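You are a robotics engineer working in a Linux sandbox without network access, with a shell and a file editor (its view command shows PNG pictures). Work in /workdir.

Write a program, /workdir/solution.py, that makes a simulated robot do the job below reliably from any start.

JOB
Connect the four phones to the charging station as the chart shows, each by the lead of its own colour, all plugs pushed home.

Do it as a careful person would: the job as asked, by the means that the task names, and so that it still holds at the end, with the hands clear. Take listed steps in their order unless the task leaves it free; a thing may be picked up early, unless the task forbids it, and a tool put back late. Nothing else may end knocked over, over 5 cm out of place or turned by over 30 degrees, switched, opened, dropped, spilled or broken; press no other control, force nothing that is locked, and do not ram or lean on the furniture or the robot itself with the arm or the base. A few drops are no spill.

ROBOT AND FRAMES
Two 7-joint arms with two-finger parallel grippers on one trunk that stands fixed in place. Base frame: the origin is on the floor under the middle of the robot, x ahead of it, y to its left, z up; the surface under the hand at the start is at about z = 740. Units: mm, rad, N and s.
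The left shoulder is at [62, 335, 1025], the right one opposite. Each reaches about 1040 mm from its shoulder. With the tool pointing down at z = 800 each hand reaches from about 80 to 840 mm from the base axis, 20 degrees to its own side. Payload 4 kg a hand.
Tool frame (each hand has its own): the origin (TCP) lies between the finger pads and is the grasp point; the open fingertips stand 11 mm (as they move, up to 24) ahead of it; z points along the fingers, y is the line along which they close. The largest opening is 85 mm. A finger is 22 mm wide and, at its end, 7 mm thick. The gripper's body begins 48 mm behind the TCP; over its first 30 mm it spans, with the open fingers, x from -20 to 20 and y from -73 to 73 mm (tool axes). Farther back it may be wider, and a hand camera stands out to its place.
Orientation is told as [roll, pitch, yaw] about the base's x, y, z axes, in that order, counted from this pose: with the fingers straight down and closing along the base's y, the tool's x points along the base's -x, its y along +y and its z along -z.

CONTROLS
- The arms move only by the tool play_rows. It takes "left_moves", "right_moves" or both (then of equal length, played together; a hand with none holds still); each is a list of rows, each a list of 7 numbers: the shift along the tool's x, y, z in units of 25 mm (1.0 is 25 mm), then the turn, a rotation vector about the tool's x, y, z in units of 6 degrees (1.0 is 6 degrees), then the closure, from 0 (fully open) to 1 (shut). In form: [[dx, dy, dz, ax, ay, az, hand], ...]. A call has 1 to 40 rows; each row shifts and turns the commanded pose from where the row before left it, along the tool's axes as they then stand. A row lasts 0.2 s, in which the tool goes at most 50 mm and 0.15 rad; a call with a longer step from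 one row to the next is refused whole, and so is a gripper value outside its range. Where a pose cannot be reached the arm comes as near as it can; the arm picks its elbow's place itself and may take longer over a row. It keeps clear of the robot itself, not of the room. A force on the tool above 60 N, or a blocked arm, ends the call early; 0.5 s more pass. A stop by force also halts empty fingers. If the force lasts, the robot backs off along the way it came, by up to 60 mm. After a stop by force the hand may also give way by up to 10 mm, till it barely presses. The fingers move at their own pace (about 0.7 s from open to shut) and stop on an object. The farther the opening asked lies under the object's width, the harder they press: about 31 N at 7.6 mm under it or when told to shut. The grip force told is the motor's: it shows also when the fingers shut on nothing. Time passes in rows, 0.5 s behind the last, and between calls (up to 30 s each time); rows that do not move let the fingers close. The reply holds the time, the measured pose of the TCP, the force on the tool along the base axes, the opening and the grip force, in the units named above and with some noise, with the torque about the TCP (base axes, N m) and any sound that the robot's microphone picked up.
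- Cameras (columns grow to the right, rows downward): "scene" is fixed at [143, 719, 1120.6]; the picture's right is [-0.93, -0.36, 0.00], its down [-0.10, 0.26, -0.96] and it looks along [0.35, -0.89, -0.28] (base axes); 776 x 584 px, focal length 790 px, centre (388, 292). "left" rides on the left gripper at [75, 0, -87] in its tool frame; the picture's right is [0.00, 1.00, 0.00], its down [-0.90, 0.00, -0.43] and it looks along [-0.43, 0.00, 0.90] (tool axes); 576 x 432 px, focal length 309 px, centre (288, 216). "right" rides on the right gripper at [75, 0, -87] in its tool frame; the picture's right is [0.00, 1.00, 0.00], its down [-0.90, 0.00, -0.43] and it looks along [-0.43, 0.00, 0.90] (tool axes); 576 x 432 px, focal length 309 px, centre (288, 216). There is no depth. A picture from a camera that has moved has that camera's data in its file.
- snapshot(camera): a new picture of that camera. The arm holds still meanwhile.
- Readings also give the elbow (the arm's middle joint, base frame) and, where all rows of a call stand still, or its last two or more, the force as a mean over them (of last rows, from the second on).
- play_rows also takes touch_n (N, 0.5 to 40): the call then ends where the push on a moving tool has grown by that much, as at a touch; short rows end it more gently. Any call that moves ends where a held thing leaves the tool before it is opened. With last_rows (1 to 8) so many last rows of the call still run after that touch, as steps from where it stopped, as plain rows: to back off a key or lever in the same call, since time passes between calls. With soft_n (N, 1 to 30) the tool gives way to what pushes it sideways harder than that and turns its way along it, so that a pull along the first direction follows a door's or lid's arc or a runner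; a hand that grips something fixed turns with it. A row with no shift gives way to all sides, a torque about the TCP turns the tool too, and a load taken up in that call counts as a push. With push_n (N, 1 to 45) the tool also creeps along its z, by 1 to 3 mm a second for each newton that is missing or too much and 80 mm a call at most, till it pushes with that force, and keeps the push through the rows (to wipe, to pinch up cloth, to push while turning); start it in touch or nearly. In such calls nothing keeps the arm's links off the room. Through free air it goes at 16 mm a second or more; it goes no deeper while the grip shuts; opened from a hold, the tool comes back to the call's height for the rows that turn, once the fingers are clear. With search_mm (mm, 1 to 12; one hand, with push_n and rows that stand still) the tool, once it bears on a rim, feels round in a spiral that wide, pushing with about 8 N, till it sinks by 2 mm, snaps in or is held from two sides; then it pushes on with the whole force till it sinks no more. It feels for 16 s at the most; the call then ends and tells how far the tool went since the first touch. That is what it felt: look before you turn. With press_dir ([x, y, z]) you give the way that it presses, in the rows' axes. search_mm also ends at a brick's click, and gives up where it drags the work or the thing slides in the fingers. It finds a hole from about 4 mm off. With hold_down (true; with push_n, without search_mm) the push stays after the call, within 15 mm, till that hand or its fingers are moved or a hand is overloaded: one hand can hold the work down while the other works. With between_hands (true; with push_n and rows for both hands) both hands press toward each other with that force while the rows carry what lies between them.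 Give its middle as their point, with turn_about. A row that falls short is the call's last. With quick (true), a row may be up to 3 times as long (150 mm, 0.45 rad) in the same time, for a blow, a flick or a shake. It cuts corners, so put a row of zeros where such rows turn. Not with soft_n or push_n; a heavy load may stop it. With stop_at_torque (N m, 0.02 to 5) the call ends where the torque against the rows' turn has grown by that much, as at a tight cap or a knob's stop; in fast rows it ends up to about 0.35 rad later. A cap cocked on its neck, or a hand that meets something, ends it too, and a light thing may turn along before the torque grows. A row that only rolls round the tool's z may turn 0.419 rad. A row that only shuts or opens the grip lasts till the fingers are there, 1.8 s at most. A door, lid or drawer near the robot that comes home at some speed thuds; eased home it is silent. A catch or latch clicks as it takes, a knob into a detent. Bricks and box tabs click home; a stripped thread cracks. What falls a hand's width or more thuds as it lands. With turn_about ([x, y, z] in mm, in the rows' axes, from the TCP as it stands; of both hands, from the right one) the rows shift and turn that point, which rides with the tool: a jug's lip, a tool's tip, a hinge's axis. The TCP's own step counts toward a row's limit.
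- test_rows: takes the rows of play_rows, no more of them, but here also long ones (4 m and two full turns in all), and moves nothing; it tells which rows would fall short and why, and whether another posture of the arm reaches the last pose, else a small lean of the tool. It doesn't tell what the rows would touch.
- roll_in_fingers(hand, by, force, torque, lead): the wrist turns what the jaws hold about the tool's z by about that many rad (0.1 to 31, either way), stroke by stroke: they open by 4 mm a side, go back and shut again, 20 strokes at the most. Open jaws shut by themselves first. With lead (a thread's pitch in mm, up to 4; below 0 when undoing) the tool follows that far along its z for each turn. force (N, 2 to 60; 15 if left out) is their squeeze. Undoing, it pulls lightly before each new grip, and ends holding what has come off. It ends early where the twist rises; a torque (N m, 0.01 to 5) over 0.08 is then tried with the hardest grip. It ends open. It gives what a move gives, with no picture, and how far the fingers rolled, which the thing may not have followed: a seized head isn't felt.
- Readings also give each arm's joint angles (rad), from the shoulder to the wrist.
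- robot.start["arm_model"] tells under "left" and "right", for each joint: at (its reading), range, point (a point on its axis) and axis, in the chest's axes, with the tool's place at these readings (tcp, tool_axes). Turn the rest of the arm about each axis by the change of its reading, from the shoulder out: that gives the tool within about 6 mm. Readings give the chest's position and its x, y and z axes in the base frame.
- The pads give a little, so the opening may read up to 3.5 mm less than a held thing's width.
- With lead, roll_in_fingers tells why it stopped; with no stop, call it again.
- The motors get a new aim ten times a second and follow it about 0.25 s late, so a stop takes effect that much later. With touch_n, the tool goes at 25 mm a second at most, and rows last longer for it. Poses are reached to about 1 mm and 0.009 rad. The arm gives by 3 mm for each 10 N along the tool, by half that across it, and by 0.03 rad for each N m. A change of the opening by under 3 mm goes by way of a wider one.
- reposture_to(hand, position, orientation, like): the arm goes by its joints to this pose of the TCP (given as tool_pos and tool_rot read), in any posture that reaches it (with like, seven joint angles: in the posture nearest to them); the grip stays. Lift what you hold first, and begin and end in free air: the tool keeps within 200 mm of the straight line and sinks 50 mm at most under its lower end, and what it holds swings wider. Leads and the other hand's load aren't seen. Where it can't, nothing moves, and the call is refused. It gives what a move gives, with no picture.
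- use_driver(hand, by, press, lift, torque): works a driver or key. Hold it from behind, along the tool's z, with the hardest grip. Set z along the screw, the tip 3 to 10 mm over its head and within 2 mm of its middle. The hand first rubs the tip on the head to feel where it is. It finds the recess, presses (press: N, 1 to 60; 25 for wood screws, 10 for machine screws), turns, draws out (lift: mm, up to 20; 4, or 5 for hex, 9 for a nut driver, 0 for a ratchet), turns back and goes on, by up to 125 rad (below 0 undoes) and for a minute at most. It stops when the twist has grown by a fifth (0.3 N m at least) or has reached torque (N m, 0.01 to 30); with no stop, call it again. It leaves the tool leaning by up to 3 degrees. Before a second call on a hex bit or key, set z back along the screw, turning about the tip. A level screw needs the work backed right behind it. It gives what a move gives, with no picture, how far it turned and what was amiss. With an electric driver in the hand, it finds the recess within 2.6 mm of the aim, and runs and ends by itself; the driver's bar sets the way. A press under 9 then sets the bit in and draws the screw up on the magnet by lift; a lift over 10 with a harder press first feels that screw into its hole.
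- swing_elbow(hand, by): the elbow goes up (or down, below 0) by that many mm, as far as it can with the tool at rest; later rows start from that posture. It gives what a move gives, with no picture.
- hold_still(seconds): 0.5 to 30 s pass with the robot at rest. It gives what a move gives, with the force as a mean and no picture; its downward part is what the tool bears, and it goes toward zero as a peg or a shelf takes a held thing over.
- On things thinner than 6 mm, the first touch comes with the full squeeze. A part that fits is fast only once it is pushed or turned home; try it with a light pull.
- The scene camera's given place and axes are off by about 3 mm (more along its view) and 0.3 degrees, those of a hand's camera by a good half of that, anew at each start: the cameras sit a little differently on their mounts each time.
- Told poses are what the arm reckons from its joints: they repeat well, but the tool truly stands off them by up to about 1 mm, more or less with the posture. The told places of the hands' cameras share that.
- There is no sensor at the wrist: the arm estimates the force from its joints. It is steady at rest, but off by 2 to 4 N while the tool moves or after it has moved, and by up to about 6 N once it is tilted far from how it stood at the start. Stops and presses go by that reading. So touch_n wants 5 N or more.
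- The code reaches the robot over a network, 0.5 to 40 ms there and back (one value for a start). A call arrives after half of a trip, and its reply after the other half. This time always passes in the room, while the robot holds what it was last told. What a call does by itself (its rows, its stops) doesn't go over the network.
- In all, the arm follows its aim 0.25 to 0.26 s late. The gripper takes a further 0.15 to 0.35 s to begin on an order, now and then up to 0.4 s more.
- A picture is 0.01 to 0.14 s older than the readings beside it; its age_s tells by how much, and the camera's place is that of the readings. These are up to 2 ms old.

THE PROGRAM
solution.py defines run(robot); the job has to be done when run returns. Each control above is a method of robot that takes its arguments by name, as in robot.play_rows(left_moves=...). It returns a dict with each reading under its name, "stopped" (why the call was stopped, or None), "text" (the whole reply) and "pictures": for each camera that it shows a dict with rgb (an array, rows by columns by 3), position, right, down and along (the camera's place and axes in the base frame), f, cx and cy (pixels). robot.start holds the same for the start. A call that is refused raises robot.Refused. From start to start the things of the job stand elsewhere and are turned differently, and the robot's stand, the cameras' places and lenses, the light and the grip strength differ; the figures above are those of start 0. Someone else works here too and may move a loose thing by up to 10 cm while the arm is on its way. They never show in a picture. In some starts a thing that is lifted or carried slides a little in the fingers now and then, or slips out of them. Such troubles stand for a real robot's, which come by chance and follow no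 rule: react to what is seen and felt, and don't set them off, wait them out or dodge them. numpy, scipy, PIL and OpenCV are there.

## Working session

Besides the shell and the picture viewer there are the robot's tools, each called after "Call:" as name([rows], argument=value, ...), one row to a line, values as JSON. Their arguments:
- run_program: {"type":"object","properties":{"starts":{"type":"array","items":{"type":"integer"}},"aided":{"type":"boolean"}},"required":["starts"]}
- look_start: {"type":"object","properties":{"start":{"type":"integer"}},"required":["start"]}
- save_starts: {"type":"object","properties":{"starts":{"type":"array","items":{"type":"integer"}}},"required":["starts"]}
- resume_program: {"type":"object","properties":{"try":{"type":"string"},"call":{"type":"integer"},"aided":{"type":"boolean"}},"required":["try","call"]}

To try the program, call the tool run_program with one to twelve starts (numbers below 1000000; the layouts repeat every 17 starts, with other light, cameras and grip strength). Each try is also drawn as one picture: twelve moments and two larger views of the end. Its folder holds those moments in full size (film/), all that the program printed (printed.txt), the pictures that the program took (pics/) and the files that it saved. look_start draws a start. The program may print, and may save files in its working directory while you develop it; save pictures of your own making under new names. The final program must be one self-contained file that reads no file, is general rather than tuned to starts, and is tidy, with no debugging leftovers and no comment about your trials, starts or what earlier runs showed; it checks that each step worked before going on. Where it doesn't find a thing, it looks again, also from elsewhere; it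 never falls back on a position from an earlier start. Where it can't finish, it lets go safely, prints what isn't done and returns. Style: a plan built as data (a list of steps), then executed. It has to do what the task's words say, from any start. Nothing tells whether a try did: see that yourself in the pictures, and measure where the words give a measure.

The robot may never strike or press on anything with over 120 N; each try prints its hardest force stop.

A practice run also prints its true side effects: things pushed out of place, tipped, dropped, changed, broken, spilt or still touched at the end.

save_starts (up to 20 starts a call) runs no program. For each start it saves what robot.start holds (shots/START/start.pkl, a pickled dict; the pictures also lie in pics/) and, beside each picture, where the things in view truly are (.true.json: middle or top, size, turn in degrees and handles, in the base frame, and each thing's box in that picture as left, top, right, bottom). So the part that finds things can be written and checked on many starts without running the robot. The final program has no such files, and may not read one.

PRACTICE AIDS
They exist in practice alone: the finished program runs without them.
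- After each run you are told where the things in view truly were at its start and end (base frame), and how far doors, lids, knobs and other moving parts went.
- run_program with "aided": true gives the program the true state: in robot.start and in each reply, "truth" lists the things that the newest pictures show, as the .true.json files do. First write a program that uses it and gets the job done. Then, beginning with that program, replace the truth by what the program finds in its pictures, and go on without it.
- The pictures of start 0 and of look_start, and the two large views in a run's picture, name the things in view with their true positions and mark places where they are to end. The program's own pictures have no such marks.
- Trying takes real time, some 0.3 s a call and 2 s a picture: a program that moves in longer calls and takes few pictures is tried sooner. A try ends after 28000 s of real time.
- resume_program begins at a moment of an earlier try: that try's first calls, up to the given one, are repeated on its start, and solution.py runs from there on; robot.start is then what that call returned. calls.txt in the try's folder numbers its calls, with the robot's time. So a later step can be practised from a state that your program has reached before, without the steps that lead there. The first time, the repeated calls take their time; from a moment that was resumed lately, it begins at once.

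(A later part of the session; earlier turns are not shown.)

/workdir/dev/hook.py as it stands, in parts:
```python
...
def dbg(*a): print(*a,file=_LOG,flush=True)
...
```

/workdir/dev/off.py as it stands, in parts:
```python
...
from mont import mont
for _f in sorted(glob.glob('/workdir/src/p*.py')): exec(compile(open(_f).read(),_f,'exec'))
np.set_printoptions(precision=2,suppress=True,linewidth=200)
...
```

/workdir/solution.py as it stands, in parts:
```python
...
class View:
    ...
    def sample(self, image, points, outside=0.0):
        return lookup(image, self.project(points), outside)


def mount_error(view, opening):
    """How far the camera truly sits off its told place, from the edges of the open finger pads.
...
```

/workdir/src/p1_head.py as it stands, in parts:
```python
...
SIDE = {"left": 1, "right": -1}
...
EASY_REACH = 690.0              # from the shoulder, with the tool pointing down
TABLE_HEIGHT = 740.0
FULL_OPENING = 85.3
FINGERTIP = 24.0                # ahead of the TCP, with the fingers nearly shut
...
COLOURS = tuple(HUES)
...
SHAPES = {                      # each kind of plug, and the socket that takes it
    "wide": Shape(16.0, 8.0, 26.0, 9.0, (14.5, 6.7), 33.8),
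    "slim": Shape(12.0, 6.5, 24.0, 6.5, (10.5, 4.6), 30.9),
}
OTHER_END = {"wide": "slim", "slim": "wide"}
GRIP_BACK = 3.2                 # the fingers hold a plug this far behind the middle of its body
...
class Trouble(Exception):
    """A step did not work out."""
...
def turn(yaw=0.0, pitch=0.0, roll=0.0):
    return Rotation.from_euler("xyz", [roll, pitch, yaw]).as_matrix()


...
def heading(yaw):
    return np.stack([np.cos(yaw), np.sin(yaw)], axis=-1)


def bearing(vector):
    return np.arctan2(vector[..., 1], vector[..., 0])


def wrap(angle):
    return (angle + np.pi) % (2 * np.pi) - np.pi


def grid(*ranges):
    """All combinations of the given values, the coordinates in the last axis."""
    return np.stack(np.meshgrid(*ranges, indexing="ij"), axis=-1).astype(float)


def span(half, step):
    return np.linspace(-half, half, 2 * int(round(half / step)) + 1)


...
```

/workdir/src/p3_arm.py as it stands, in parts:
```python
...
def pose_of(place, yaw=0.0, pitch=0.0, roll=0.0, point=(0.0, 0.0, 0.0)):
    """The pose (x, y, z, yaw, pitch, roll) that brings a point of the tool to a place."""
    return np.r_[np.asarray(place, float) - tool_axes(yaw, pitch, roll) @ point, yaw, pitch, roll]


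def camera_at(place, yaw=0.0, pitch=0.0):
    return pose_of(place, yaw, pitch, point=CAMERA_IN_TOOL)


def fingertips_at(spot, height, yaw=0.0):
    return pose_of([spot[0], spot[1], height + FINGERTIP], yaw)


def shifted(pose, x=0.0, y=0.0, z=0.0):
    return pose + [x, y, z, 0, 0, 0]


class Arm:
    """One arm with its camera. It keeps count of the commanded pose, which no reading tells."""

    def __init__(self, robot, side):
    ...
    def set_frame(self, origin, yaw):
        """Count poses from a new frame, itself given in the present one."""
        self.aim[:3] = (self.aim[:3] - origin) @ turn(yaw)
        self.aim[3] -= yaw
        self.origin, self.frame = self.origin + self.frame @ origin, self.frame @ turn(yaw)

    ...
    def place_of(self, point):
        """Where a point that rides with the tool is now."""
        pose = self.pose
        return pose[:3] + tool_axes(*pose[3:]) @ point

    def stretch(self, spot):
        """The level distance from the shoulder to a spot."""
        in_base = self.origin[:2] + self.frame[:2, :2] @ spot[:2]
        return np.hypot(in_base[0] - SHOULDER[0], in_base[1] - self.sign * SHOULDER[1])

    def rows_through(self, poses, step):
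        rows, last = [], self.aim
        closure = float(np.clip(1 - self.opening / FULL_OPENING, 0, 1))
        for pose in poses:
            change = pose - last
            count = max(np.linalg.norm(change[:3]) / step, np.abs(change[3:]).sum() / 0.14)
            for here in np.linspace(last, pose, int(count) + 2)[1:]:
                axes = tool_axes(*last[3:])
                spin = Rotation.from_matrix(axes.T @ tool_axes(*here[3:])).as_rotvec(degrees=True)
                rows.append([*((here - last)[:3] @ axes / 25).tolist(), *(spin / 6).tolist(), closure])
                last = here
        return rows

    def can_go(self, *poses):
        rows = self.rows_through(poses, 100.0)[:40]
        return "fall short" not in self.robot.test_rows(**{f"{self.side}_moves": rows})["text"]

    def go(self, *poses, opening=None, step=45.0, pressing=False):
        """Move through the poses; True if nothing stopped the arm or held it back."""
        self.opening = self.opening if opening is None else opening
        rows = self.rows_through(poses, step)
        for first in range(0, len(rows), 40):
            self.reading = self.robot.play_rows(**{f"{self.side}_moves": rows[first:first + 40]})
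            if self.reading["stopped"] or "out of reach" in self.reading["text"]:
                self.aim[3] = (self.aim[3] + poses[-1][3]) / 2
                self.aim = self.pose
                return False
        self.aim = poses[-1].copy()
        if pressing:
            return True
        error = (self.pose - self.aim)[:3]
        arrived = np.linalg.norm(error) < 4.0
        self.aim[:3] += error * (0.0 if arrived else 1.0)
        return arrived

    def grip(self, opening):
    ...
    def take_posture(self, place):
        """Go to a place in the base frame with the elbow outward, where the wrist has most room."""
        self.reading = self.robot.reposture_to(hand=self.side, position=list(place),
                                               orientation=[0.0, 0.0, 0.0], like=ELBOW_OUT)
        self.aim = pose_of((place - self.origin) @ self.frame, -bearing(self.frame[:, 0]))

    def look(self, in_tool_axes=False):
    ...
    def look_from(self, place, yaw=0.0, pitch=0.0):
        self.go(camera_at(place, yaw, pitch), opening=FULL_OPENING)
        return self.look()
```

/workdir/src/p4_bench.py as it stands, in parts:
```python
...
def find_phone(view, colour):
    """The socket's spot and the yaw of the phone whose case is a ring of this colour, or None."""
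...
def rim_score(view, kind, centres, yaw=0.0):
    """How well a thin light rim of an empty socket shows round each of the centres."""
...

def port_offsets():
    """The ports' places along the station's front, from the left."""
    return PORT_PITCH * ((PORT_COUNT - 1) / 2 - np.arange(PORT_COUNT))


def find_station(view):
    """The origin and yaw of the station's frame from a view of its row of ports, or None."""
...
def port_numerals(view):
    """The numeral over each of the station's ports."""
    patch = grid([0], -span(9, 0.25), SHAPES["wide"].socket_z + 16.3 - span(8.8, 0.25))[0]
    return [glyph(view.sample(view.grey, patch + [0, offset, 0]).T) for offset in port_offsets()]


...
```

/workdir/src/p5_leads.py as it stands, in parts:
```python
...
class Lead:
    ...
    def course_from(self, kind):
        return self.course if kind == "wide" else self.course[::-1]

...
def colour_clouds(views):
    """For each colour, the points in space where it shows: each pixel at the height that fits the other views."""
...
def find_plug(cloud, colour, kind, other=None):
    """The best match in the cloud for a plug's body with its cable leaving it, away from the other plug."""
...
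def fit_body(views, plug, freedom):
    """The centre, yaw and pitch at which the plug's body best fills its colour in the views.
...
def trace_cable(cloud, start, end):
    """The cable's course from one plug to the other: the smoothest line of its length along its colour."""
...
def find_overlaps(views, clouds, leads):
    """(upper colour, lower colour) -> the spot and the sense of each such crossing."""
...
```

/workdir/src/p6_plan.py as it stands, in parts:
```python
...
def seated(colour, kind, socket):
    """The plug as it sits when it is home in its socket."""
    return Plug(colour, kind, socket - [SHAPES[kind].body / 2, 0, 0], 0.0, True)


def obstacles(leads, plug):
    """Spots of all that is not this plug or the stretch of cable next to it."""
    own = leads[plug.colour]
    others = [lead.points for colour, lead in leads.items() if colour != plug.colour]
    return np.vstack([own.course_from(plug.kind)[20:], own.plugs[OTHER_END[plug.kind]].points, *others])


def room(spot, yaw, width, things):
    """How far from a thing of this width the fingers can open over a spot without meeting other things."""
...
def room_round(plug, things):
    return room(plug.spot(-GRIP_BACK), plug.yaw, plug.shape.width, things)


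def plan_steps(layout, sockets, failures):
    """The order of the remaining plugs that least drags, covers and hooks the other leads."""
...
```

View /workdir/v/a.png

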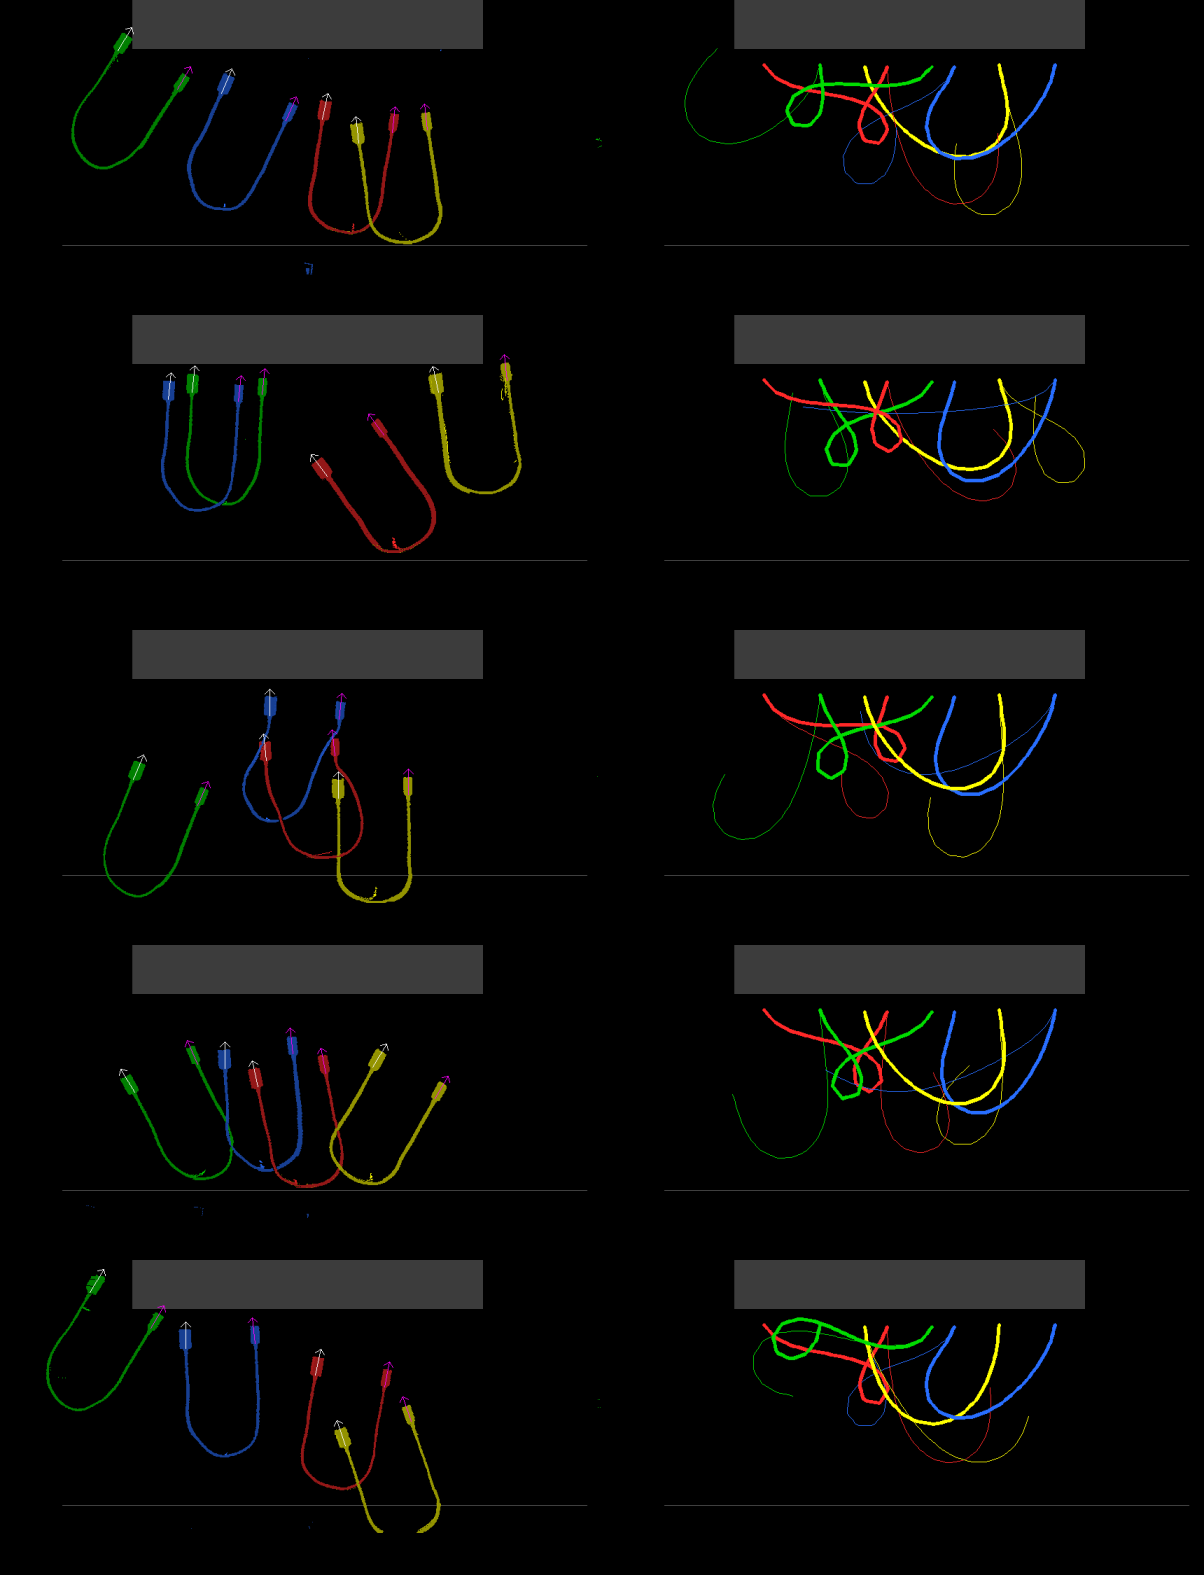

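```bash
cd /workdir && python3 - <<'E'
s=open('src/p3_arm.py').read()
s=s.replace("def rows_through(self, poses, step):","def rows_through(self, poses, step, swing=0.14):").replace(".sum() / 0.14)",".sum() / swing)")
s=s.replace("""        rows = self.rows_through(poses, 100.0)[:40]
""","""        rows = self.rows_through(poses, 100.0, 0.5)[:40]
""")
s=s.replace("""        error = (self.pose - self.aim)[:3]
        arrived = np.linalg.norm(error) < 4.0
        self.aim[:3] += error * (0.0 if arrived else 1.0)
        return arrived
""","""        error = self.pose - self.aim
        if np.linalg.norm(error[:3]) > 5.0 or np.abs(error[3:]).max() > 0.04:
            self.aim = self.pose
            return False
        return True

    def travel(self, pose, opening=None):
        \"\"\"Go to a pose by way of a height that clears the bench.\"\"\"
        if self.aim[2] < CLEAR_HEIGHT - 5:
            self.go(raised(self.aim), step=25.0)
        way = [raised(pose), pose] if pose[2] < CLEAR_HEIGHT else [pose]
        return self.go(*way, opening=opening)

    def park(self):
        self.travel(pose_of([-150, self.sign * 430, 300], self.sign * 0.3), FULL_OPENING)
""")
s=s.replace('''    return pose + [x, y, z, 0, 0, 0]
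''','''    return pose + [x, y, z, 0, 0, 0]


def raised(pose):
    return shifted(pose, z=max(CLEAR_HEIGHT - pose[2], 0))
''')
s=s.replace("        self.go(camera_at(place, yaw, pitch), opening=FULL_OPENING)\n","        self.travel(camera_at(place, yaw, pitch), FULL_OPENING)\n")
open('src/p3_arm.py','w').write(s)
s=open('src/p1_head.py').read()
s=s.replace("FULL_OPENING = 85.3","CLEAR_HEIGHT = 100.0            # of the TCP, with the fingers above all that stands on the table\nFULL_OPENING = 85.3")
open('src/p1_head.py','w').write(s)
s=open('src/p4_bench.py').read()
s=s.replace('''def port_offsets''','''def find_socket(view, kind, near):
    """The place of the empty socket near where it is expected, or None. A phone may have slid."""
    forward, sideways = (np.arange(-3.0, 3.1, 0.3), 2.1) if kind == "wide" else (np.arange(-12.0, 4.0, 0.3), 4.5)
    places = near + grid(forward, span(sideways, 0.3), [0]).reshape(-1, 3)
    scores = rim_score(view, kind, places)
    find_socket.score = scores.max()
    return places[scores.argmax()] if scores.max() > 0.3 else None


def port_offsets''')
open('src/p4_bench.py','w').write(s)
E
cat > src/p7_hand.py <<'E'
# ---------------------------------------------------------------- handling a plug

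PROBES = [(0, 0), (0, 1.8), (0, -1.8), (1.5, 0), (-1.5, 0), (0, 3.6)]   # sideways, upward


def body_ends(view, plug):
    """Where the top of the plug's body is seen to begin and end, counted forward from its centre."""
    shape, along = plug.shape, span(24, 0.2)
    lines = grid(along, [2.2 - shape.width / 2, shape.width / 2 - 2.2], [shape.height / 2])[:, :, 0]
    shown = view.sample(view.strength[COLOURS.index(plug.colour)], plug.centre + lines @ turn(plug.yaw).T)
    rise = ndimage.gaussian_filter1d(shown.mean(axis=1), 2, order=1)
    rear = np.argmax(rise * (np.abs(along + shape.body / 2 + 3) < 8))
    front = np.argmax(-rise * (np.abs(along - shape.body / 2) < 8))
    return along[[rear, front]]


class Grip:
    """A plug between the fingers of an arm."""

    def __init__(self, arm, plug, yaw, things):
        """Close in on the plug with two looks, take hold of it and check the hold."""
        self.arm, shape = arm, plug.shape
        views = [arm.look_from([*plug.spot(-12), 187], yaw)]
        pose, filled = fit_body(views, plug, [5, 5, 0, 0.2, 0])
        if filled < 0.6:
            raise Trouble(f"{plug} is not where it was")
        plug = replace(plug, centre=pose[:3], yaw=yaw + wrap(pose[3] - yaw))
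        gap = np.clip(room_round(plug, things) / 2 + 1, 2.2, 5.0)
        arm.travel(fingertips_at(plug.spot(-GRIP_BACK), plug.centre[2] + 30, plug.yaw), shape.width + 2 * gap)
        views.append(arm.look())
        pose, filled = fit_body(views, plug, [4, 4, 5, 0.1, 0])
        dbg("   fit", plug.centre, pose, filled, gap)
        if filled < 0.6:
            raise Trouble(f"{plug} has moved")
        if pose[2] < shape.height / 2 + 3:
            pose[2] = shape.height / 2
        self.plug = plug = replace(plug, centre=pose[:3], yaw=pose[3])
        down = fingertips_at(plug.spot(-GRIP_BACK), plug.centre[2] - shape.height / 2 + 0.6, plug.yaw)
        if not (arm.go(shifted(down, z=12), step=12.0) and arm.go(down, step=4.0, pressing=True)):
            raise Trouble(f"the fingers did not get down to {plug}")
        arm.grip(0.0)
        self.height = arm.pose[2] - plug.centre[2]
        self.back = GRIP_BACK
        self.ends = body_ends(arm.look(), self.held)
        dbg("   ends", self.ends, "height", self.height, "width", arm.width)
        if not self.firm:
            arm.grip(shape.width + 2 * gap)
            raise Trouble(f"the fingers did not close squarely on {plug}")

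    @property
    def firm(self):
        return abs(self.arm.width - self.plug.shape.width) < 0.8

    @property
    def held(self):
        """The plug where the hand now has it."""
        return replace(self.plug, centre=self.arm.place_of([-self.back, 0, self.height]), yaw=self.arm.pose[3])

    def pose_for(self, plug):
        """The pose of the hand that gives the held plug this place and yaw."""
        return pose_of(plug.centre, plug.yaw, point=[-self.back, 0, self.height])

    def carry(self, pose):
        arrived = self.arm.go(raised(self.arm.aim), raised(pose), pose, step=18.0)
        if not self.firm:
            raise Trouble(f"{self.plug} slipped out of the fingers")
        return arrived

    def release(self):
        self.arm.grip(self.plug.shape.width + 8)
        self.arm.go(shifted(self.arm.aim, x=-3, z=45), step=15.0)

    def set_down(self, spot, yaw=0.0):
        down = self.pose_for(replace(self.plug, centre=np.r_[spot, self.plug.shape.height / 2 + 0.5], yaw=yaw))
        self.carry(shifted(down, z=12))
        self.arm.go(down, step=5.0, pressing=True)
        self.release()

    def press(self, goal):
        """Push the plug forward to its goal; True if it snapped home."""
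        arm = self.arm
        arm.go(shifted(self.pose_for(goal), x=goal.shape.metal + 1.5), step=2.0, pressing=True)
        short = goal.centre[0] - self.held.centre[0]
        snapped = "snap" in str(arm.reading.get("heard"))
        dbg("   press short", short, snapped)
        arm.go(shifted(arm.aim, x=arm.pose[0] - arm.aim[0] + 0.5), step=4.0, pressing=True)
        return snapped

    def insert(self, socket):
        """Line the plug up with the socket by sight and push it home, feeling round if it jams."""
        arm, plug = self.arm, self.plug
        stand_off = plug.shape.metal + 14
        self.carry(shifted(self.pose_for(seated(plug.colour, plug.kind, socket)), x=-stand_off))
        for sideways, upward in PROBES:
            view = arm.look()
            ends = body_ends(view, self.held)
            seen = find_socket(view, plug.kind, socket)
            dbg("   slide", ends - self.ends, "socket", None if seen is None else seen - socket, find_socket.score)
            goal = seated(plug.colour, plug.kind, (socket if seen is None else seen) + [0, sideways, upward])
            goal.centre[0] -= ends[1] - plug.shape.body / 2
            arm.go(shifted(self.pose_for(goal), x=-plug.shape.metal - 3), step=5.0)
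            if self.press(goal):
                return True
            arm.go(shifted(self.pose_for(goal), x=-stand_off), step=5.0)
            if not self.firm:
                raise Trouble(f"{plug} slipped out of the fingers")
        return False


def is_home(view, plug):
    """Whether a view from above shows no metal between the plug's body and what it is in."""
    along = np.arange(-70, 8, 0.25)
    own = view.strength[COLOURS.index(plug.colour)]

    def coloured(offsets):
        lines = grid(along, plug.centre[1] + np.array(offsets), [plug.centre[2] + plug.shape.height / 2])
        return view.sample(own, lines[:, :, 0]).min(axis=1) > 0.45

    face = along[coloured([-22, -14, 14, 22]).argmax()] if plug.kind == "slim" else -1.5
    share = coloured([-1.5, 1.5])[(along > face - 3.5) & (along < face - 0.5)].mean()
    dbg("   home?", plug, face, share, along[coloured([-1.5, 1.5])][-1:])
    return share > 0.6


E
cat > src/p8_job.py <<'E'
# ---------------------------------------------------------------- the job

MOST_STEPS = 30


class Job:
    """What the robot knows of the job, and the steps that it can take."""

    def __init__(self, robot):
        self.robot = robot
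        self.arms = [Arm(robot, side) for side in SIDE]
        self.phones, self.numerals, self.sockets = {}, None, {}
        self.layout, self.plugged, self.failures = None, set(), Counter()

    def nearest_arm(self, spot):
        return min(self.arms, key=lambda arm: arm.stretch(np.asarray(spot, float)))

    def find_phones(self):
        """Look down on the table till all phones are seen; their row gives a first frame."""
        left, right = self.arms
        for arm in self.arms:
            arm.take_posture([400.0, arm.sign * 260.0, 1100.0])
        right.go(pose_of([380, -450, 320], -0.3))
        spots = {}
        for place in ([400, 0, 510], [480, 110, 480], [450, -90, 480], [300, 40, 480]):
            view = left.look_from(place)
            found = {colour: find_phone(view, colour) for colour in COLOURS if colour not in spots}
            spots.update({colour: phone[0] for colour, phone in found.items() if phone})
            if len(spots) == len(COLOURS):
                break
        else:
            raise Trouble("not all of the phones can be seen")
        row = sorted(spots.values(), key=lambda spot: spot[1])
        middle, yaw = np.mean(row, axis=0), bearing(row[-1] - row[0]) - np.pi / 2
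        for arm in self.arms:
            arm.set_frame(np.r_[middle, 0], yaw)
        for colour, spot in spots.items():
            self.sockets[colour, "slim"] = np.r_[0.6, (spot - middle) @ heading(yaw + np.pi / 2), SHAPES["slim"].socket_z]

    def line_up_arms(self):
        """Each arm measures its camera's mount, then finds the station and the sockets on its side."""
        for arm in self.arms:
            for place in ([-240, 100, 187], [-200, 170, 187], [-270, 20, 187], [-170, 60, 187]):
                arm.travel(camera_at(np.multiply(place, [1, arm.sign, 1])), FULL_OPENING)
                view = arm.look(in_tool_axes=True)
                arm.mat, error = view.mat, mount_error(view, arm.width)
                if error:
                    arm.camera_shift, arm.camera_turn = error
                    break
            for place, pitch in (([-135, 0, 125], -0.6), ([-105, 10, 160], -0.35), ([-160, -15, 125], -0.7)):
                station = find_station(arm.look_from(place, pitch=pitch))
                if station:
                    break
            else:
                raise Trouble("the station's ports can't be seen")
            arm.set_frame(*station)
            self.numerals = port_numerals(arm.look())
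            mine = {key: socket for key, socket in self.sockets.items() if socket[1] * arm.sign > 0}
            view = arm.look_from([-105, np.mean([s[1] for s in mine.values()]), 160], pitch=-0.35)
            for key, socket in mine.items():
                seen = find_socket(view, "slim", socket)
                self.sockets[key] = socket if seen is None else seen
                dbg("socket", key, socket, seen)
            arm.park()

    def read_chart(self):
        arm, chart = self.nearest_arm([0, 0]), {}
        for place, pitch in (([-130, 0, 290], -0.9), ([-70, 50, 250], -0.9), ([-70, -50, 250], -0.9), ([-160, 0, 220], -1.1)):
            chart.update(read_chart(arm.look_from(place, pitch=pitch), self.numerals))
            if len(set(chart.values())) == len(COLOURS):
                break
        else:
            raise Trouble("the chart can't be read")
        print("chart:", ", ".join(f"{colour} to port {chart[colour] + 1}" for colour in COLOURS))
        for colour, port in chart.items():
            self.sockets[colour, "wide"] = np.array([0, port_offsets()[port], SHAPES["wide"].socket_z])

    def map_leads(self):
        """Look over the mat with both hands: where each plug is and how the cables lie."""
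        first = self.nearest_arm([0, 0])
        views = []
        for arm in sorted(self.arms, key=lambda arm: abs(arm.aim[1])):
            places = [(-70, 0), (-225, 0)] * (arm is first) + [(-225, 210), (-70, 210)]
            views += [arm.look_from([x, arm.sign * y, 250], pitch=0.25) for x, y in places]
            arm.park()
        clouds, leads = colour_clouds(views), {}
        for colour, cloud in clouds.items():
            plugs = {}
            for kind in SHAPES:
                plug = seated(colour, kind, self.sockets[colour, kind])
                there = np.all(np.abs(cloud - plug.centre) < (14, 9, 12), axis=1).sum()
                if (colour, kind) in self.plugged and there > 250:
                    plugs[kind] = plug
                else:
                    self.plugged.discard((colour, kind))
            for kind in SHAPES:
                plugs[kind] = plugs.get(kind) or find_plug(cloud, colour, kind, plugs.get(OTHER_END[kind]))
                if not plugs[kind]:
                    dbg_map(self, clouds, leads, None)
                    raise Trouble(f"the {kind} {colour} plug can't be seen")
            leads[colour] = Lead(plugs, trace_cable(cloud, plugs["wide"], plugs["slim"]))
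        self.layout = Layout(leads, find_overlaps(views, clouds, leads))
        dbg_map(self, clouds, *self.layout)

    def choose_hand(self, spot, yaw, goal):
        """The arm and its yaw for a grip at a spot; one that also reaches the goal is preferred."""
        def effort(choice):
            arm, turned = choice
            far = max(arm.stretch(spot), arm.stretch(goal))
            return far + 300 * (far > EASY_REACH) + 50 * abs(turned - 0.5 * arm.sign)

        choices = [(arm, wrap(yaw) + 2 * np.pi * turns) for arm in self.arms for turns in (0, arm.sign)]
        for arm, turned in sorted(choices, key=effort):
            grip = fingertips_at(spot, 0, turned - 0.08 * arm.sign)
            view = camera_at([*(spot - 9 * heading(yaw)), 187], turned)
            if -1.4 < turned * arm.sign < 5.0 and arm.can_go(view, grip):
                return arm, turned
        raise Trouble("neither hand can get at a plug")

    def free_spot(self, plug, near, arms):
        """A spot on the mat close to near, with room round the plug and within reach of the arms."""
        things = obstacles(self.layout.leads, plug)

        def cost(spot):
            space = room_round(replace(plug, centre=np.r_[spot, 0], yaw=0.0), things)
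            beyond = max(arm.stretch(spot) for arm in arms) - EASY_REACH + 20
            return np.linalg.norm(spot - near[:2]) - 8 * min(space, 12) + 10 * max(beyond, 0)

        return min(grid(np.arange(-200, -55, 10), span(230, 10)).reshape(-1, 2), key=cost)

    def plug_in(self, plug):
        """Take a plug to its socket, or to where the other hand can if it is too far for one."""
        key = plug.colour, plug.kind
        socket = self.sockets[key]
        arm, yaw = self.choose_hand(plug.spot(-GRIP_BACK), plug.yaw, socket)
        grip = Grip(arm, plug, yaw, obstacles(self.layout.leads, plug))
        if arm.stretch(socket) > EASY_REACH:
            grip.set_down(self.free_spot(plug, socket, [arm, self.nearest_arm(socket)]))
        elif grip.insert(socket):
            grip.release()
            self.plugged.add(key)
        else:
            grip.set_down(self.free_spot(plug, socket, [arm]))
            raise Trouble(f"{plug} did not go in")

    def pull_free(self, plug):
        """Slide a plug out from a tight place by its own cable."""
        things = obstacles(self.layout.leads, plug)
        course = self.layout.leads[plug.colour].course_from(plug.kind)
        holds = [(course[i], bearing(course[i - 2] - course[i + 2]), i) for i in range(3, 15)]
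        spot, yaw, index = max(holds, key=lambda hold: min(room(*hold[:2], 4, things), 6) - 0.4 * hold[2])

        def gain(shift):
            space = room_round(replace(plug, centre=plug.centre + np.r_[shift, 0]), things)
            return min(space, 12) - np.linalg.norm(shift) / 10

        shifts = grid(np.arange(-70, -10, 5), span(20, 5)).reshape(-1, 2) @ turn(plug.yaw)[:2, :2].T
        shift = max(shifts, key=gain) - 8 * heading(plug.yaw)
        arm, yaw = self.choose_hand(spot, yaw, spot + shift)
        down = fingertips_at(spot, 0.6, yaw)
        arm.travel(shifted(down, z=15), opening=14.0)
        arm.go(down, step=4.0, pressing=True)
        arm.grip(0.0)
        held = 1.0 < arm.width < 7.0
        if held:
            arm.go(shifted(down, z=2), shifted(down, *shift, 2), step=8.0, pressing=True)
        arm.grip(14.0)
        if not held:
            raise Trouble(f"the fingers missed the cable of {plug}")

    def check_plugs(self):
        """Look straight down on every socket; a plug that is not home counts as loose again."""
        for colour, kind in sorted(self.plugged, key=lambda key: self.sockets[key][1]):
            socket = self.sockets[colour, kind]
            arm = self.nearest_arm(socket)
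            for other in self.arms:
                if other is not arm:
                    other.park()
            if not is_home(arm.look_from([-12, socket[1], 200], pitch=0.25), seated(colour, kind, socket)):
                print("NOT HOME", colour, kind)
        arm.park()

    def connect_leads(self):
        for _ in range(MOST_STEPS):
            self.map_leads()
            plan = plan_steps(self.layout, self.sockets, self.failures)
            dbg("PLAN", [s.action[:3] + " " + s.kind[0] + s.colour[0] for s in plan], plan_steps.cost)
            if not plan:
                return
            action, colour, kind = plan[0]
            try:
                getattr(self, action)(self.layout.leads[colour].plugs[kind])
            except Trouble as trouble:
                print(trouble)
                dbg("TROUBLE", trouble)
                self.failures[colour, kind] += 1
                if sum(self.failures.values()) > 5:
                    return


def run(robot):
    job = Job(robot)
    for step in (job.find_phones, job.line_up_arms, job.read_chart, job.connect_leads, job.check_plugs):
        step()
    dbg_end(job)
E
cat >> dev/hook.py <<'E'
PAL={'red':(255,40,40),'green':(0,220,0),'yellow':(255,255,0),'blue':(40,110,255)}
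def px(p): p=np.asarray(p)[...,:2]-MAP_CORNER; return np.rint(np.stack([MAP_SIZE[1]-1-p[...,1],MAP_SIZE[0]-1-p[...,0]],-1)).astype(np.int32)
_M=[0]
def dbg_map(job,clouds,leads,overlaps):
    im=np.zeros(MAP_SIZE+(3,),np.uint8)
    cv2.rectangle(im,tuple(px([0,250]).tolist()),tuple(px([69,-250]).tolist()),(60,60,60),-1); cv2.line(im,tuple(px([-281,350]).tolist()),tuple(px([-281,-399]).tolist()),(90,90,90))
    for c,P in clouds.items():
        q=px(P); im[q[:,1],q[:,0]]=np.array(PAL[c])*np.clip(0.6+P[:,2:]/60,0,1)
    for l in leads.values():
        cv2.polylines(im,[px(l.course)],False,(200,200,200),1)
        for p in l.plugs.values():
            if not p.plugged: cv2.arrowedLine(im,tuple(px(p.tail).tolist()),tuple(px(p.spot(25)).tolist()),(255,255,255) if p.kind=='wide' else (255,0,255),1,tipLength=.25)
    for (a,b),L in (overlaps or {}).items():
        for s,_ in L: cv2.circle(im,tuple(px(s).tolist()),8,PAL[a],1)
    _M[0]+=1; cv2.imwrite('map%02d.png'%_M[0],im[...,::-1])
    _pk.dump({c:(l.course,{k:(p.centre,p.yaw,p.plugged) for k,p in l.plugs.items()}) for c,l in leads.items()},open('map%02d.pkl'%_M[0],'wb'))
    dbg('MAP',_M[0],' | '.join('%s%s %s %.0f'%(p.kind[0],p.colour[0],p.centre.round().astype(int),np.degrees(p.yaw)) for l in leads.values() for p in l.plugs.values() if not p.plugged))
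    if _TR: dbg('TRUE',' | '.join('%s%s %s %.0f t%.0f'%(n[0],n[5],np.round(t[0]).astype(int),t[1],t[2]-90) for n,t in _TR.items() if 'plug' in n))
def dbg_end(job):
    print('END',len(job.plugged),'maps',_M[0],' '.join('%s%s%s'%(n[0],n[5],np.round(t[0]).astype(int).tolist()) for n,t in _TR.items() if 'plug' in n).replace(', ',','))
E
cat > build.sh <<'E'
#!/bin/sh
cd /workdir; cat src/p*.py dev/hook.py > solution.py; python3 -m py_compile solution.py
E
chmod +x build.sh; ./build.sh; sed -i 's/^for _f in sorted/dbg=print\nfor _f in sorted/' dev/off.py
```

```text
(no output)
```

Call:
run_program(starts=[0,4,6,9], aided=true)

```text
start 0: the program ran to its end; ended at 465 s after 365 calls; force stops 0; side effects: none; picture: runs/010_start0/film.png
truly, at the start (base frame, mm): red lead middle [375.0, -122.0, 742.0]; wide red plug middle [491.0, -90.0, 744.0], turned -99.0 degrees; slim red plug middle [473.0, -188.0, 743.0], turned -99.0 degrees; green lead middle [466.0, 214.0, 742.0]; wide green plug middle [584.0, 196.0, 744.0], turned -123.0 degrees; slim green plug middle [529.0, 113.0, 743.0], turned -124.0 degrees; yellow lead middle [360.0, -202.0, 743.0]; wide yellow plug middle [459.0, -136.0, 744.0], turned -81.0 degrees; slim yellow plug middle [474.0, -235.0, 743.0], turned -81.0 degrees; blue lead middle [409.0, 49.0, 742.0]; wide blue plug middle [528.0, 50.0, 744.0], turned -114.0 degrees; slim blue plug middle [486.0, -41.0, 743.0], turned -114.0 degrees; return label middle [568.0, -455.0, 815.0], turned -90.0 degrees; green cased phone middle [646.0, 63.0, 771.0], turned -90.0 degrees; red cased phone middle [646.0, 143.0, 771.0], turned -90.0 degrees; slim charger middle [420.0, -405.0, 748.0], turned 0.0 degrees
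truly, at the end (base frame, mm): red lead middle [500.0, 16.0, 768.0]; wide red plug middle [567.0, -33.0, 774.0], turned -90.0 degrees; slim red plug middle [566.0, 143.0, 771.0], turned -89.0 degrees; green lead middle [481.0, -10.0, 762.0]; wide green plug middle [567.0, -97.0, 774.0], turned -90.0 degrees; slim green plug middle [567.0, 64.0, 771.0], turned -90.0 degrees; yellow lead middle [467.0, -101.0, 757.0]; wide yellow plug middle [566.0, -1.0, 775.0], turned -88.0 degrees; slim yellow plug middle [567.0, -192.0, 771.0], turned -91.0 degrees; blue lead middle [496.0, -150.0, 770.0]; wide blue plug middle [567.0, -129.0, 774.0], turned -90.0 degrees; slim blue plug middle [568.0, -273.0, 771.0], turned -90.0 degrees; return label middle [568.0, -455.0, 815.0], turned -90.0 degrees; foam-packed phone middle [420.0, -495.0, 748.0], turned 0.0 degrees; slim charger middle [420.0, -405.0, 748.0], turned 0.0 degrees; teal mailer left inner wall middle [447.0, -600.0, 741.0], turned to -0.0 degrees (shut 90.0, open 0.0)
truly, parts that move: teal mailer left inner wall turns from 90 (shut) to 0 (open) degrees: -0 at the start, -0 to -0 on the way, -0 at the end
chart: red to port 2, green to port 4, yellow to port 1, blue to port 5
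END 8 maps 12 wr[-8,32,34] sr[-9,208,31] wg[-9,-32,34] sg[-8,129,31] wy[-9,64,35] sy[-9,-127,31] wb[-9,-64,34] sb[-8,-208,31]

start 4: the program ran to its end; ended at 523 s after 407 calls; force stops 0; side effects: none; picture: runs/010_start4/film.png
truly, at the start (base frame, mm): red lead middle [377.0, 19.0, 744.0]; wide red plug middle [477.0, 96.0, 744.0], turned -87.0 degrees; slim red plug middle [481.0, -4.0, 743.0], turned -87.0 degrees; green lead middle [329.0, 271.0, 742.0]; wide green plug middle [448.0, 278.0, 744.0], turned -112.0 degrees; slim green plug middle [410.0, 185.0, 743.0], turned -112.0 degrees; yellow lead middle [316.0, -61.0, 741.0]; wide yellow plug middle [423.0, -8.0, 744.0], turned -89.0 degrees; slim yellow plug middle [425.0, -108.0, 743.0], turned -89.0 degrees; blue lead middle [436.0, 69.0, 746.0]; wide blue plug middle [540.0, 88.0, 744.0], turned -94.0 degrees; slim blue plug middle [533.0, -12.0, 744.0], turned -94.0 degrees; return label middle [568.0, -355.0, 815.0], turned -90.0 degrees; blue cased phone middle [646.0, -173.0, 771.0], turned -90.0 degrees; slim charger middle [420.0, -305.0, 748.0], turned 0.0 degrees; yellow cased phone middle [646.0, -93.0, 771.0], turned -90.0 degrees
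truly, at the end (base frame, mm): red lead middle [538.0, 110.0, 767.0]; wide red plug middle [567.0, 67.0, 774.0], turned -90.0 degrees; slim red plug middle [567.0, 244.0, 771.0], turned -90.0 degrees; green lead middle [478.0, 81.0, 772.0]; wide green plug middle [566.0, 3.0, 774.0], turned -91.0 degrees; slim green plug middle [567.0, 164.0, 771.0], turned -90.0 degrees; yellow lead middle [468.0, 3.0, 756.0]; wide yellow plug middle [566.0, 99.0, 774.0], turned -90.0 degrees; slim yellow plug middle [567.0, -93.0, 771.0], turned -90.0 degrees; blue lead middle [466.0, -82.0, 761.0]; wide blue plug middle [567.0, -29.0, 774.0], turned -90.0 degrees; slim blue plug middle [565.0, -173.0, 771.0], turned -90.0 degrees; return label middle [568.0, -355.0, 815.0], turned -90.0 degrees; foam-packed phone middle [420.0, -395.0, 748.0], turned 0.0 degrees; slim charger middle [420.0, -305.0, 748.0], turned 0.0 degrees; teal mailer left inner wall middle [447.0, -500.0, 741.0], turned to -0.0 degrees (shut 90.0, open 0.0)
truly, parts that move: teal mailer left inner wall turns from 90 (shut) to 0 (open) degrees: -0 at the start, -0 to -0 on the way, -0 at the end; teal mailer left wall top turns from 90 (shut) to 0 (open) degrees: -0 at the start, -0 to -0 on the way, -0 at the end
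chart: red to port 2, green to port 4, yellow to port 1, blue to port 5
END 8 maps 14 wr[-8,33,34] sr[-9,210,31] wg[-10,-31,34] sg[-9,130,31] wy[-10,65,34] sy[-8,-127,31] wb[-8,-63,34] sb[-10,-207,31]

start 6: the program ran to its end; ended at 588 s after 478 calls; force stops 0; side effects: none; picture: runs/010_start6/film.png
truly, at the start (base frame, mm): red lead middle [311.0, 89.0, 744.0]; wide red plug middle [407.0, 160.0, 744.0], turned -78.0 degrees; slim red plug middle [426.0, 62.0, 744.0], turned -80.0 degrees; green lead middle [322.0, 247.0, 743.0]; wide green plug middle [397.0, 341.0, 744.0], turned -62.0 degrees; slim green plug middle [439.0, 250.0, 743.0], turned -66.0 degrees; yellow lead middle [316.0, -8.0, 743.0]; wide yellow plug middle [434.0, -16.0, 744.0], turned -117.0 degrees; slim yellow plug middle [387.0, -104.0, 743.0], turned -119.0 degrees; blue lead middle [337.0, 144.0, 743.0]; wide blue plug middle [434.0, 204.0, 745.0], turned -87.0 degrees; slim blue plug middle [453.0, 107.0, 743.0], turned -84.0 degrees; red cased phone middle [596.0, 293.0, 771.0], turned -90.0 degrees; return label middle [518.0, -305.0, 815.0], turned -90.0 degrees; green cased phone middle [596.0, 213.0, 771.0], turned -90.0 degrees; blue cased phone middle [596.0, -123.0, 771.0], turned -90.0 degrees
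truly, at the end (base frame, mm): red lead middle [349.0, 98.0, 744.0]; wide red plug middle [470.0, 145.0, 744.0], turned -90.0 degrees; slim red plug middle [440.0, 53.0, 744.0], turned -72.0 degrees; green lead middle [367.0, 234.0, 748.0]; wide green plug middle [397.0, 341.0, 744.0], turned -61.0 degrees; slim green plug middle [517.0, 214.0, 770.0], turned -90.0 degrees; yellow lead middle [382.0, -11.0, 750.0]; wide yellow plug middle [437.0, -15.0, 744.0], turned -135.0 degrees; slim yellow plug middle [517.0, -43.0, 771.0], turned -90.0 degrees; blue lead middle [353.0, 146.0, 743.0]; wide blue plug middle [468.0, 201.0, 745.0], turned -81.0 degrees; slim blue plug middle [453.0, 107.0, 743.0], turned -83.0 degrees; red cased phone middle [596.0, 293.0, 771.0], turned -90.0 degrees; green cased phone middle [596.0, 213.0, 771.0], turned -90.0 degrees; return label middle [518.0, -305.0, 815.0], turned -90.0 degrees; foam-packed phone middle [370.0, -345.0, 748.0], turned 0.0 degrees
truly, parts that move: teal mailer left inner wall turns from 90 (shut) to 0 (open) degrees: -0 at the start, -0 to -0 on the way, -0 at the end
chart: red to port 2, green to port 4, yellow to port 1, blue to port 5
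the wide red plug did not go in
the wide red plug did not go in
the wide red plug did not go in
neither hand can get at a plug
neither hand can get at a plug
the wide red plug did not go in
END 2 maps 12 wr[-54,60,4] sr[-84,-32,4] wg[-126,256,4] sg[-7,129,30] wy[-88,-100,4] sy[-8,-128,31] wb[-56,116,5] sb[-71,22,3]

start 9: the program ran to its end; ended at 941 s after 782 calls; force stops 0; side effects: none; picture: runs/010_start9/film.png
truly, at the start (base frame, mm): red lead middle [299.0, -32.0, 742.0]; wide red plug middle [404.0, 16.0, 744.0], turned -87.0 degrees; slim red plug middle [409.0, -84.0, 743.0], turned -92.0 degrees; green lead middle [337.0, 200.0, 742.0]; wide green plug middle [406.0, 297.0, 744.0], turned -60.0 degrees; slim green plug middle [455.0, 210.0, 743.0], turned -60.0 degrees; yellow lead middle [379.0, -45.0, 743.0]; wide yellow plug middle [494.0, -7.0, 744.0], turned -98.0 degrees; slim yellow plug middle [479.0, -106.0, 743.0], turned -98.0 degrees; blue lead middle [317.0, 0.0, 743.0]; wide blue plug middle [423.0, 52.0, 744.0], turned -89.0 degrees; slim blue plug middle [426.0, -48.0, 743.0], turned -89.0 degrees; return label middle [518.0, -355.0, 815.0], turned -90.0 degrees; red cased phone middle [596.0, 243.0, 771.0], turned -90.0 degrees; green cased phone middle [596.0, 163.0, 771.0], turned -90.0 degrees; blue cased phone middle [596.0, -173.0, 771.0], turned -90.0 degrees
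truly, at the end (base frame, mm): red lead middle [414.0, 143.0, 754.0]; wide red plug middle [516.0, 67.0, 774.0], turned -91.0 degrees; slim red plug middle [460.0, 242.0, 744.0], turned -40.0 degrees; green lead middle [412.0, 58.0, 756.0]; wide green plug middle [516.0, 3.0, 774.0], turned -90.0 degrees; slim green plug middle [480.0, 141.0, 784.0], turned -70.0 degrees; yellow lead middle [418.0, -1.0, 755.0]; wide yellow plug middle [516.0, 99.0, 774.0], turned -89.0 degrees; slim yellow plug middle [517.0, -93.0, 771.0], turned -90.0 degrees; blue lead middle [392.0, -68.0, 758.0]; wide blue plug middle [514.0, -26.0, 774.0], turned -102.0 degrees; slim blue plug middle [463.0, -173.0, 771.0], turned -94.0 degrees; red cased phone middle [596.0, 243.0, 771.0], turned -90.0 degrees; green cased phone middle [541.0, 163.0, 771.0], turned -89.0 degrees; return label middle [518.0, -355.0, 815.0], turned -90.0 degrees; foam-packed phone middle [370.0, -395.0, 748.0], turned 0.0 degrees
truly, parts that move: teal mailer left inner wall turns from 90 (shut) to 0 (open) degrees: -0 at the start, -0 to -0 on the way, -0 at the end; teal mailer left wall top turns from 90 (shut) to 0 (open) degrees: -0 at the start, -0 to -0 on the way, -0 at the end
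chart: red to port 2, green to port 4, yellow to port 1, blue to port 5
the slim green plug did not go in
the slim red plug did not go in
the slim green plug did not go in
the slim red plug did not go in
the fingers did not get down to the slim green plug
the slim blue plug did not go in
END 5 maps 21 wr[-7,33,34] sr[-64,208,4] wg[-7,-31,34] sg[-44,107,44] wy[-8,65,34] sy[-6,-127,31] wb[-9,-60,34] sb[-59,-207,31]
```

```bash
cd /workdir; grep -vE "^    go|LOOK|^TRUE|^MAP|home\?" runs/010_start6/log.txt | cut -c1-150 | sed -E 's/([0-9]\.[0-9]{2})[0-9]+/\1/g' | head -48; echo ======;  grep -vE "^    go|LOOK|^TRUE|^MAP|home\?|fit" runs/010_start9/log.txt | cut -c1-150 | sed -E 's/([0-9]\.[0-9]{2})[0-9]+/\1/g' | head -60
```

```text
socket ('red', 'slim') [  0.6  207.75  30.9 ] [  1.2  208.05  30.9 ]
socket ('green', 'slim') [  0.6  127.49  30.9 ] [  0.9  128.09  30.9 ]
socket ('yellow', 'slim') [   0.6  -128.74   30.9 ] [   0.6  -128.44   30.9 ]
socket ('blue', 'slim') [   0.6  -206.49   30.9 ] [   0.9  -207.99   30.9 ]
PLAN ['plu sy', 'plu wr', 'plu sg', 'plu sr', 'plu sb', 'plu wg', 'plu wb', 'plu wy'] 19.49
   fit [-140.49 -187.11    3.25] [-140.62 -187.09    3.42   -0.5     0.  ] 0.90 5.0
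   ends [-15.4  12.2] height 21.75 width 12.1
   slide [1.2 0.8] socket [0.  0.3 0. ] 0.70
   press short -1.14 True
PLAN ['plu wr', 'plu sg', 'plu sr', 'plu sb', 'plu wg', 'plu wb', 'plu wy'] 18.66
   fit [-122.59   73.65    4.  ] [-122.61   73.95    5.14    0.2     0.  ] 0.86 5.0
   ends [-16.4  13.4] height 20.20 width 16.0
   slide [0. 0.] socket [-0.3 -0.3  0. ] 0.91
   press short -0.28 True
PLAN ['plu wr', 'plu sg', 'plu sr', 'plu sb', 'plu wg', 'plu wb', 'plu wy'] 18.44
   fit [-12.68  30.31   4.  ] [-12.57  31.27  33.41  -0.01   0.  ] 0.87 5.0
   ends [-17.2  13.6] height 20.38 width 16.0
   slide [ 1.8 -4.8] socket [-0.  0.  0.] 0.92
   press short 11.67 False
   slide [ 1.4 -5. ] socket [-0.3 -0.3  0. ] 0.88
   press short 11.67 False
   slide [ 1.6 -4.8] socket [-0.  -0.3  0. ] 0.88
   press short 11.73 False
   slide [ 1.  -5.4] socket [-0.  -0.3  0. ] 0.86
   press short 12.19 False
   slide [ 1.6 -4.8] socket [-0.  -0.3  0. ] 0.86
   press short 11.70 False
   slide [ 1.2 -5.4] socket [-0.3  0.   0. ] 0.84
   press short 11.81 False
TROUBLE the wide red plug did not go in
PLAN ['plu wr', 'plu sg', 'plu sr', 'plu sb', 'plu wg', 'plu wb', 'plu wy'] 15.99
   fit [-59.22  59.51   4.  ] [-59.18  59.7    4.4    0.01   0.  ] 0.88 5.0
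   ends [-16.2  13.6] height 20.10 width 16.0
   slide [-0.4 -0.2] socket [-0.  -0.3  0. ] 0.88
   press short 0.10 True
PLAN ['plu wr', 'plu sg', 'plu sr', 'plu sb', 'plu wg', 'plu wb', 'plu wy'] 15.89
   fit [-12.82  30.34   4.  ] [-12.73  31.3   33.4   -0.     0.  ] 0.88 5.0
   ends [-16.8  14. ] height 20.10 width 16.0
   slide [ 1.  -5.2] socket [-0.6 -0.3  0. ] 0.86
   press short 11.91 False
   slide [ 0.6 -5.4] socket [-0.6 -0.3  0. ] 0.88
   press short 11.91 False
   slide [ 1.  -4.8] socket [-0.  -0.3  0. ] 0.92
   press short 11.97 False
   slide [ 1.  -5.2] socket [-0.3 -0.3  0. ] 0.90
   press short 12.06 False
   slide [ 1. -5.] socket [-0.3 -0.3  0. ] 0.90
   press short 12.02 False
======
socket ('red', 'slim') [  0.6  208.38  30.9 ] [  0.   207.78  30.9 ]
socket ('green', 'slim') [  0.6  127.76  30.9 ] [  0.3  128.96  30.9 ]
socket ('yellow', 'slim') [   0.6  -128.98   30.9 ] [   1.5  -128.38   30.9 ]
socket ('blue', 'slim') [   0.6  -207.15   30.9 ] [   1.2  -207.75   30.9 ]
PLAN ['plu sg', 'plu wy', 'plu wg', 'plu sb', 'plu sr', 'plu sy', 'plu wr', 'pul wb', 'plu wb'] 7.59
   ends [-13.8  14. ] height 22.64 width 11.9
   slide [-0.6 -1.2] socket [ 3.9 -2.1  0. ] 0.59
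   press short 0.12 True
PLAN ['plu wy', 'plu wg', 'plu sb', 'plu sr', 'plu sy', 'plu wr', 'pul wb', 'plu wb'] 7.75
   ends [-16.2  14. ] height 20.94 width 15.9
   slide [0.4 0.4] socket [-2.7 -2.1  0. ] 0.34
   press short 4.06 False
   slide [0.6 0.4] socket None 0.26
   press short 6.93 False
   slide [0.6 0.4] socket [-2.7 -2.1  0. ] 0.38
   press short 4.30 False
   slide [0.6 0.6] socket None 0.21
   press short 6.92 False
   slide [0.6 0.6] socket [-2.7 -1.2  0. ] 0.42
   press short 4.04 False
   slide [0.4 0.4] socket None 0.24
   press short -1.70 True
PLAN ['plu sy', 'plu wg', 'plu sb', 'plu wr', 'pul sr', 'plu sr', 'pul wb', 'plu wb'] 14.08
   ends [-13.4  14.2] height 21.95 width 11.9
   slide [ 0.2 -0.2] socket [0.  0.6 0. ] 0.84
   press short -1.07 True
PLAN ['plu wg', 'plu sb', 'plu wr', 'pul sr', 'plu sr', 'pul wb', 'plu wb'] 24.39
   ends [-15.6  15. ] height 21.79 width 15.9
   slide [ 0.  -0.4] socket None 0.24
   press short -2.77 True
PLAN ['pul sb', 'plu sb', 'plu wr', 'pul sr', 'plu sr', 'pul wb', 'plu wb'] 26.77
PLAN ['pul sb', 'plu sb', 'plu wr', 'pul sr', 'plu sr', 'pul wb', 'plu wb'] 28.97
PLAN ['plu sb', 'plu wr', 'pul sr', 'plu sr', 'pul wb', 'plu wb'] 22.38
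   ends [-13.4  14. ] height 22.45 width 11.9
   slide [0.4 0. ] socket [ 0.3 -0.3  0. ] 0.86
   press short -0.24 True
PLAN ['pul sr', 'plu sr', 'pul wb', 'plu wb', 'plu wr'] 25.60
PLAN ['plu wb', 'pul sr', 'plu sr', 'plu wr'] 10.13
   ends [-17.2  13.4] height 19.83 width 16.5
   slide [-0.2 -0.8] socket None 0.25
   press short 7.25 False
   slide [ 0.  -0.4] socket None 0.17
   press short -1.76 True
PLAN ['pul wr', 'plu wr', 'plu sr'] 20.86
PLAN ['plu wr', 'plu sr'] 15.70
   ends [-14.4  16.6] height 22.5 width 15.9
   slide [0.6 0.4] socket None 0.18
   press short -4.10 True
PLAN ['plu sr'] 13.10
   ends [-15.   12.4] height 21.25 width 11.9
PLAN ['pul sb', 'plu sb', 'pul sr', 'plu sr'] 13.11
PLAN ['plu sb', 'pul sr', 'plu sr'] 8.15
   ends [-13.6  13.6] height 23.35 width 11.9
   slide [0.2 0. ] socket [-2.1  0.6  0. ] 0.89
   press short -1.89 True
PLAN ['pul sr', 'plu sr'] 9.51
PLAN ['plu sg', 'plu sr'] 5.87
   ends [-13.   14.6] height 22.75 width 11.9
   slide [-0.4 -1. ] socket None 0.19
   press short 12.84 False
```

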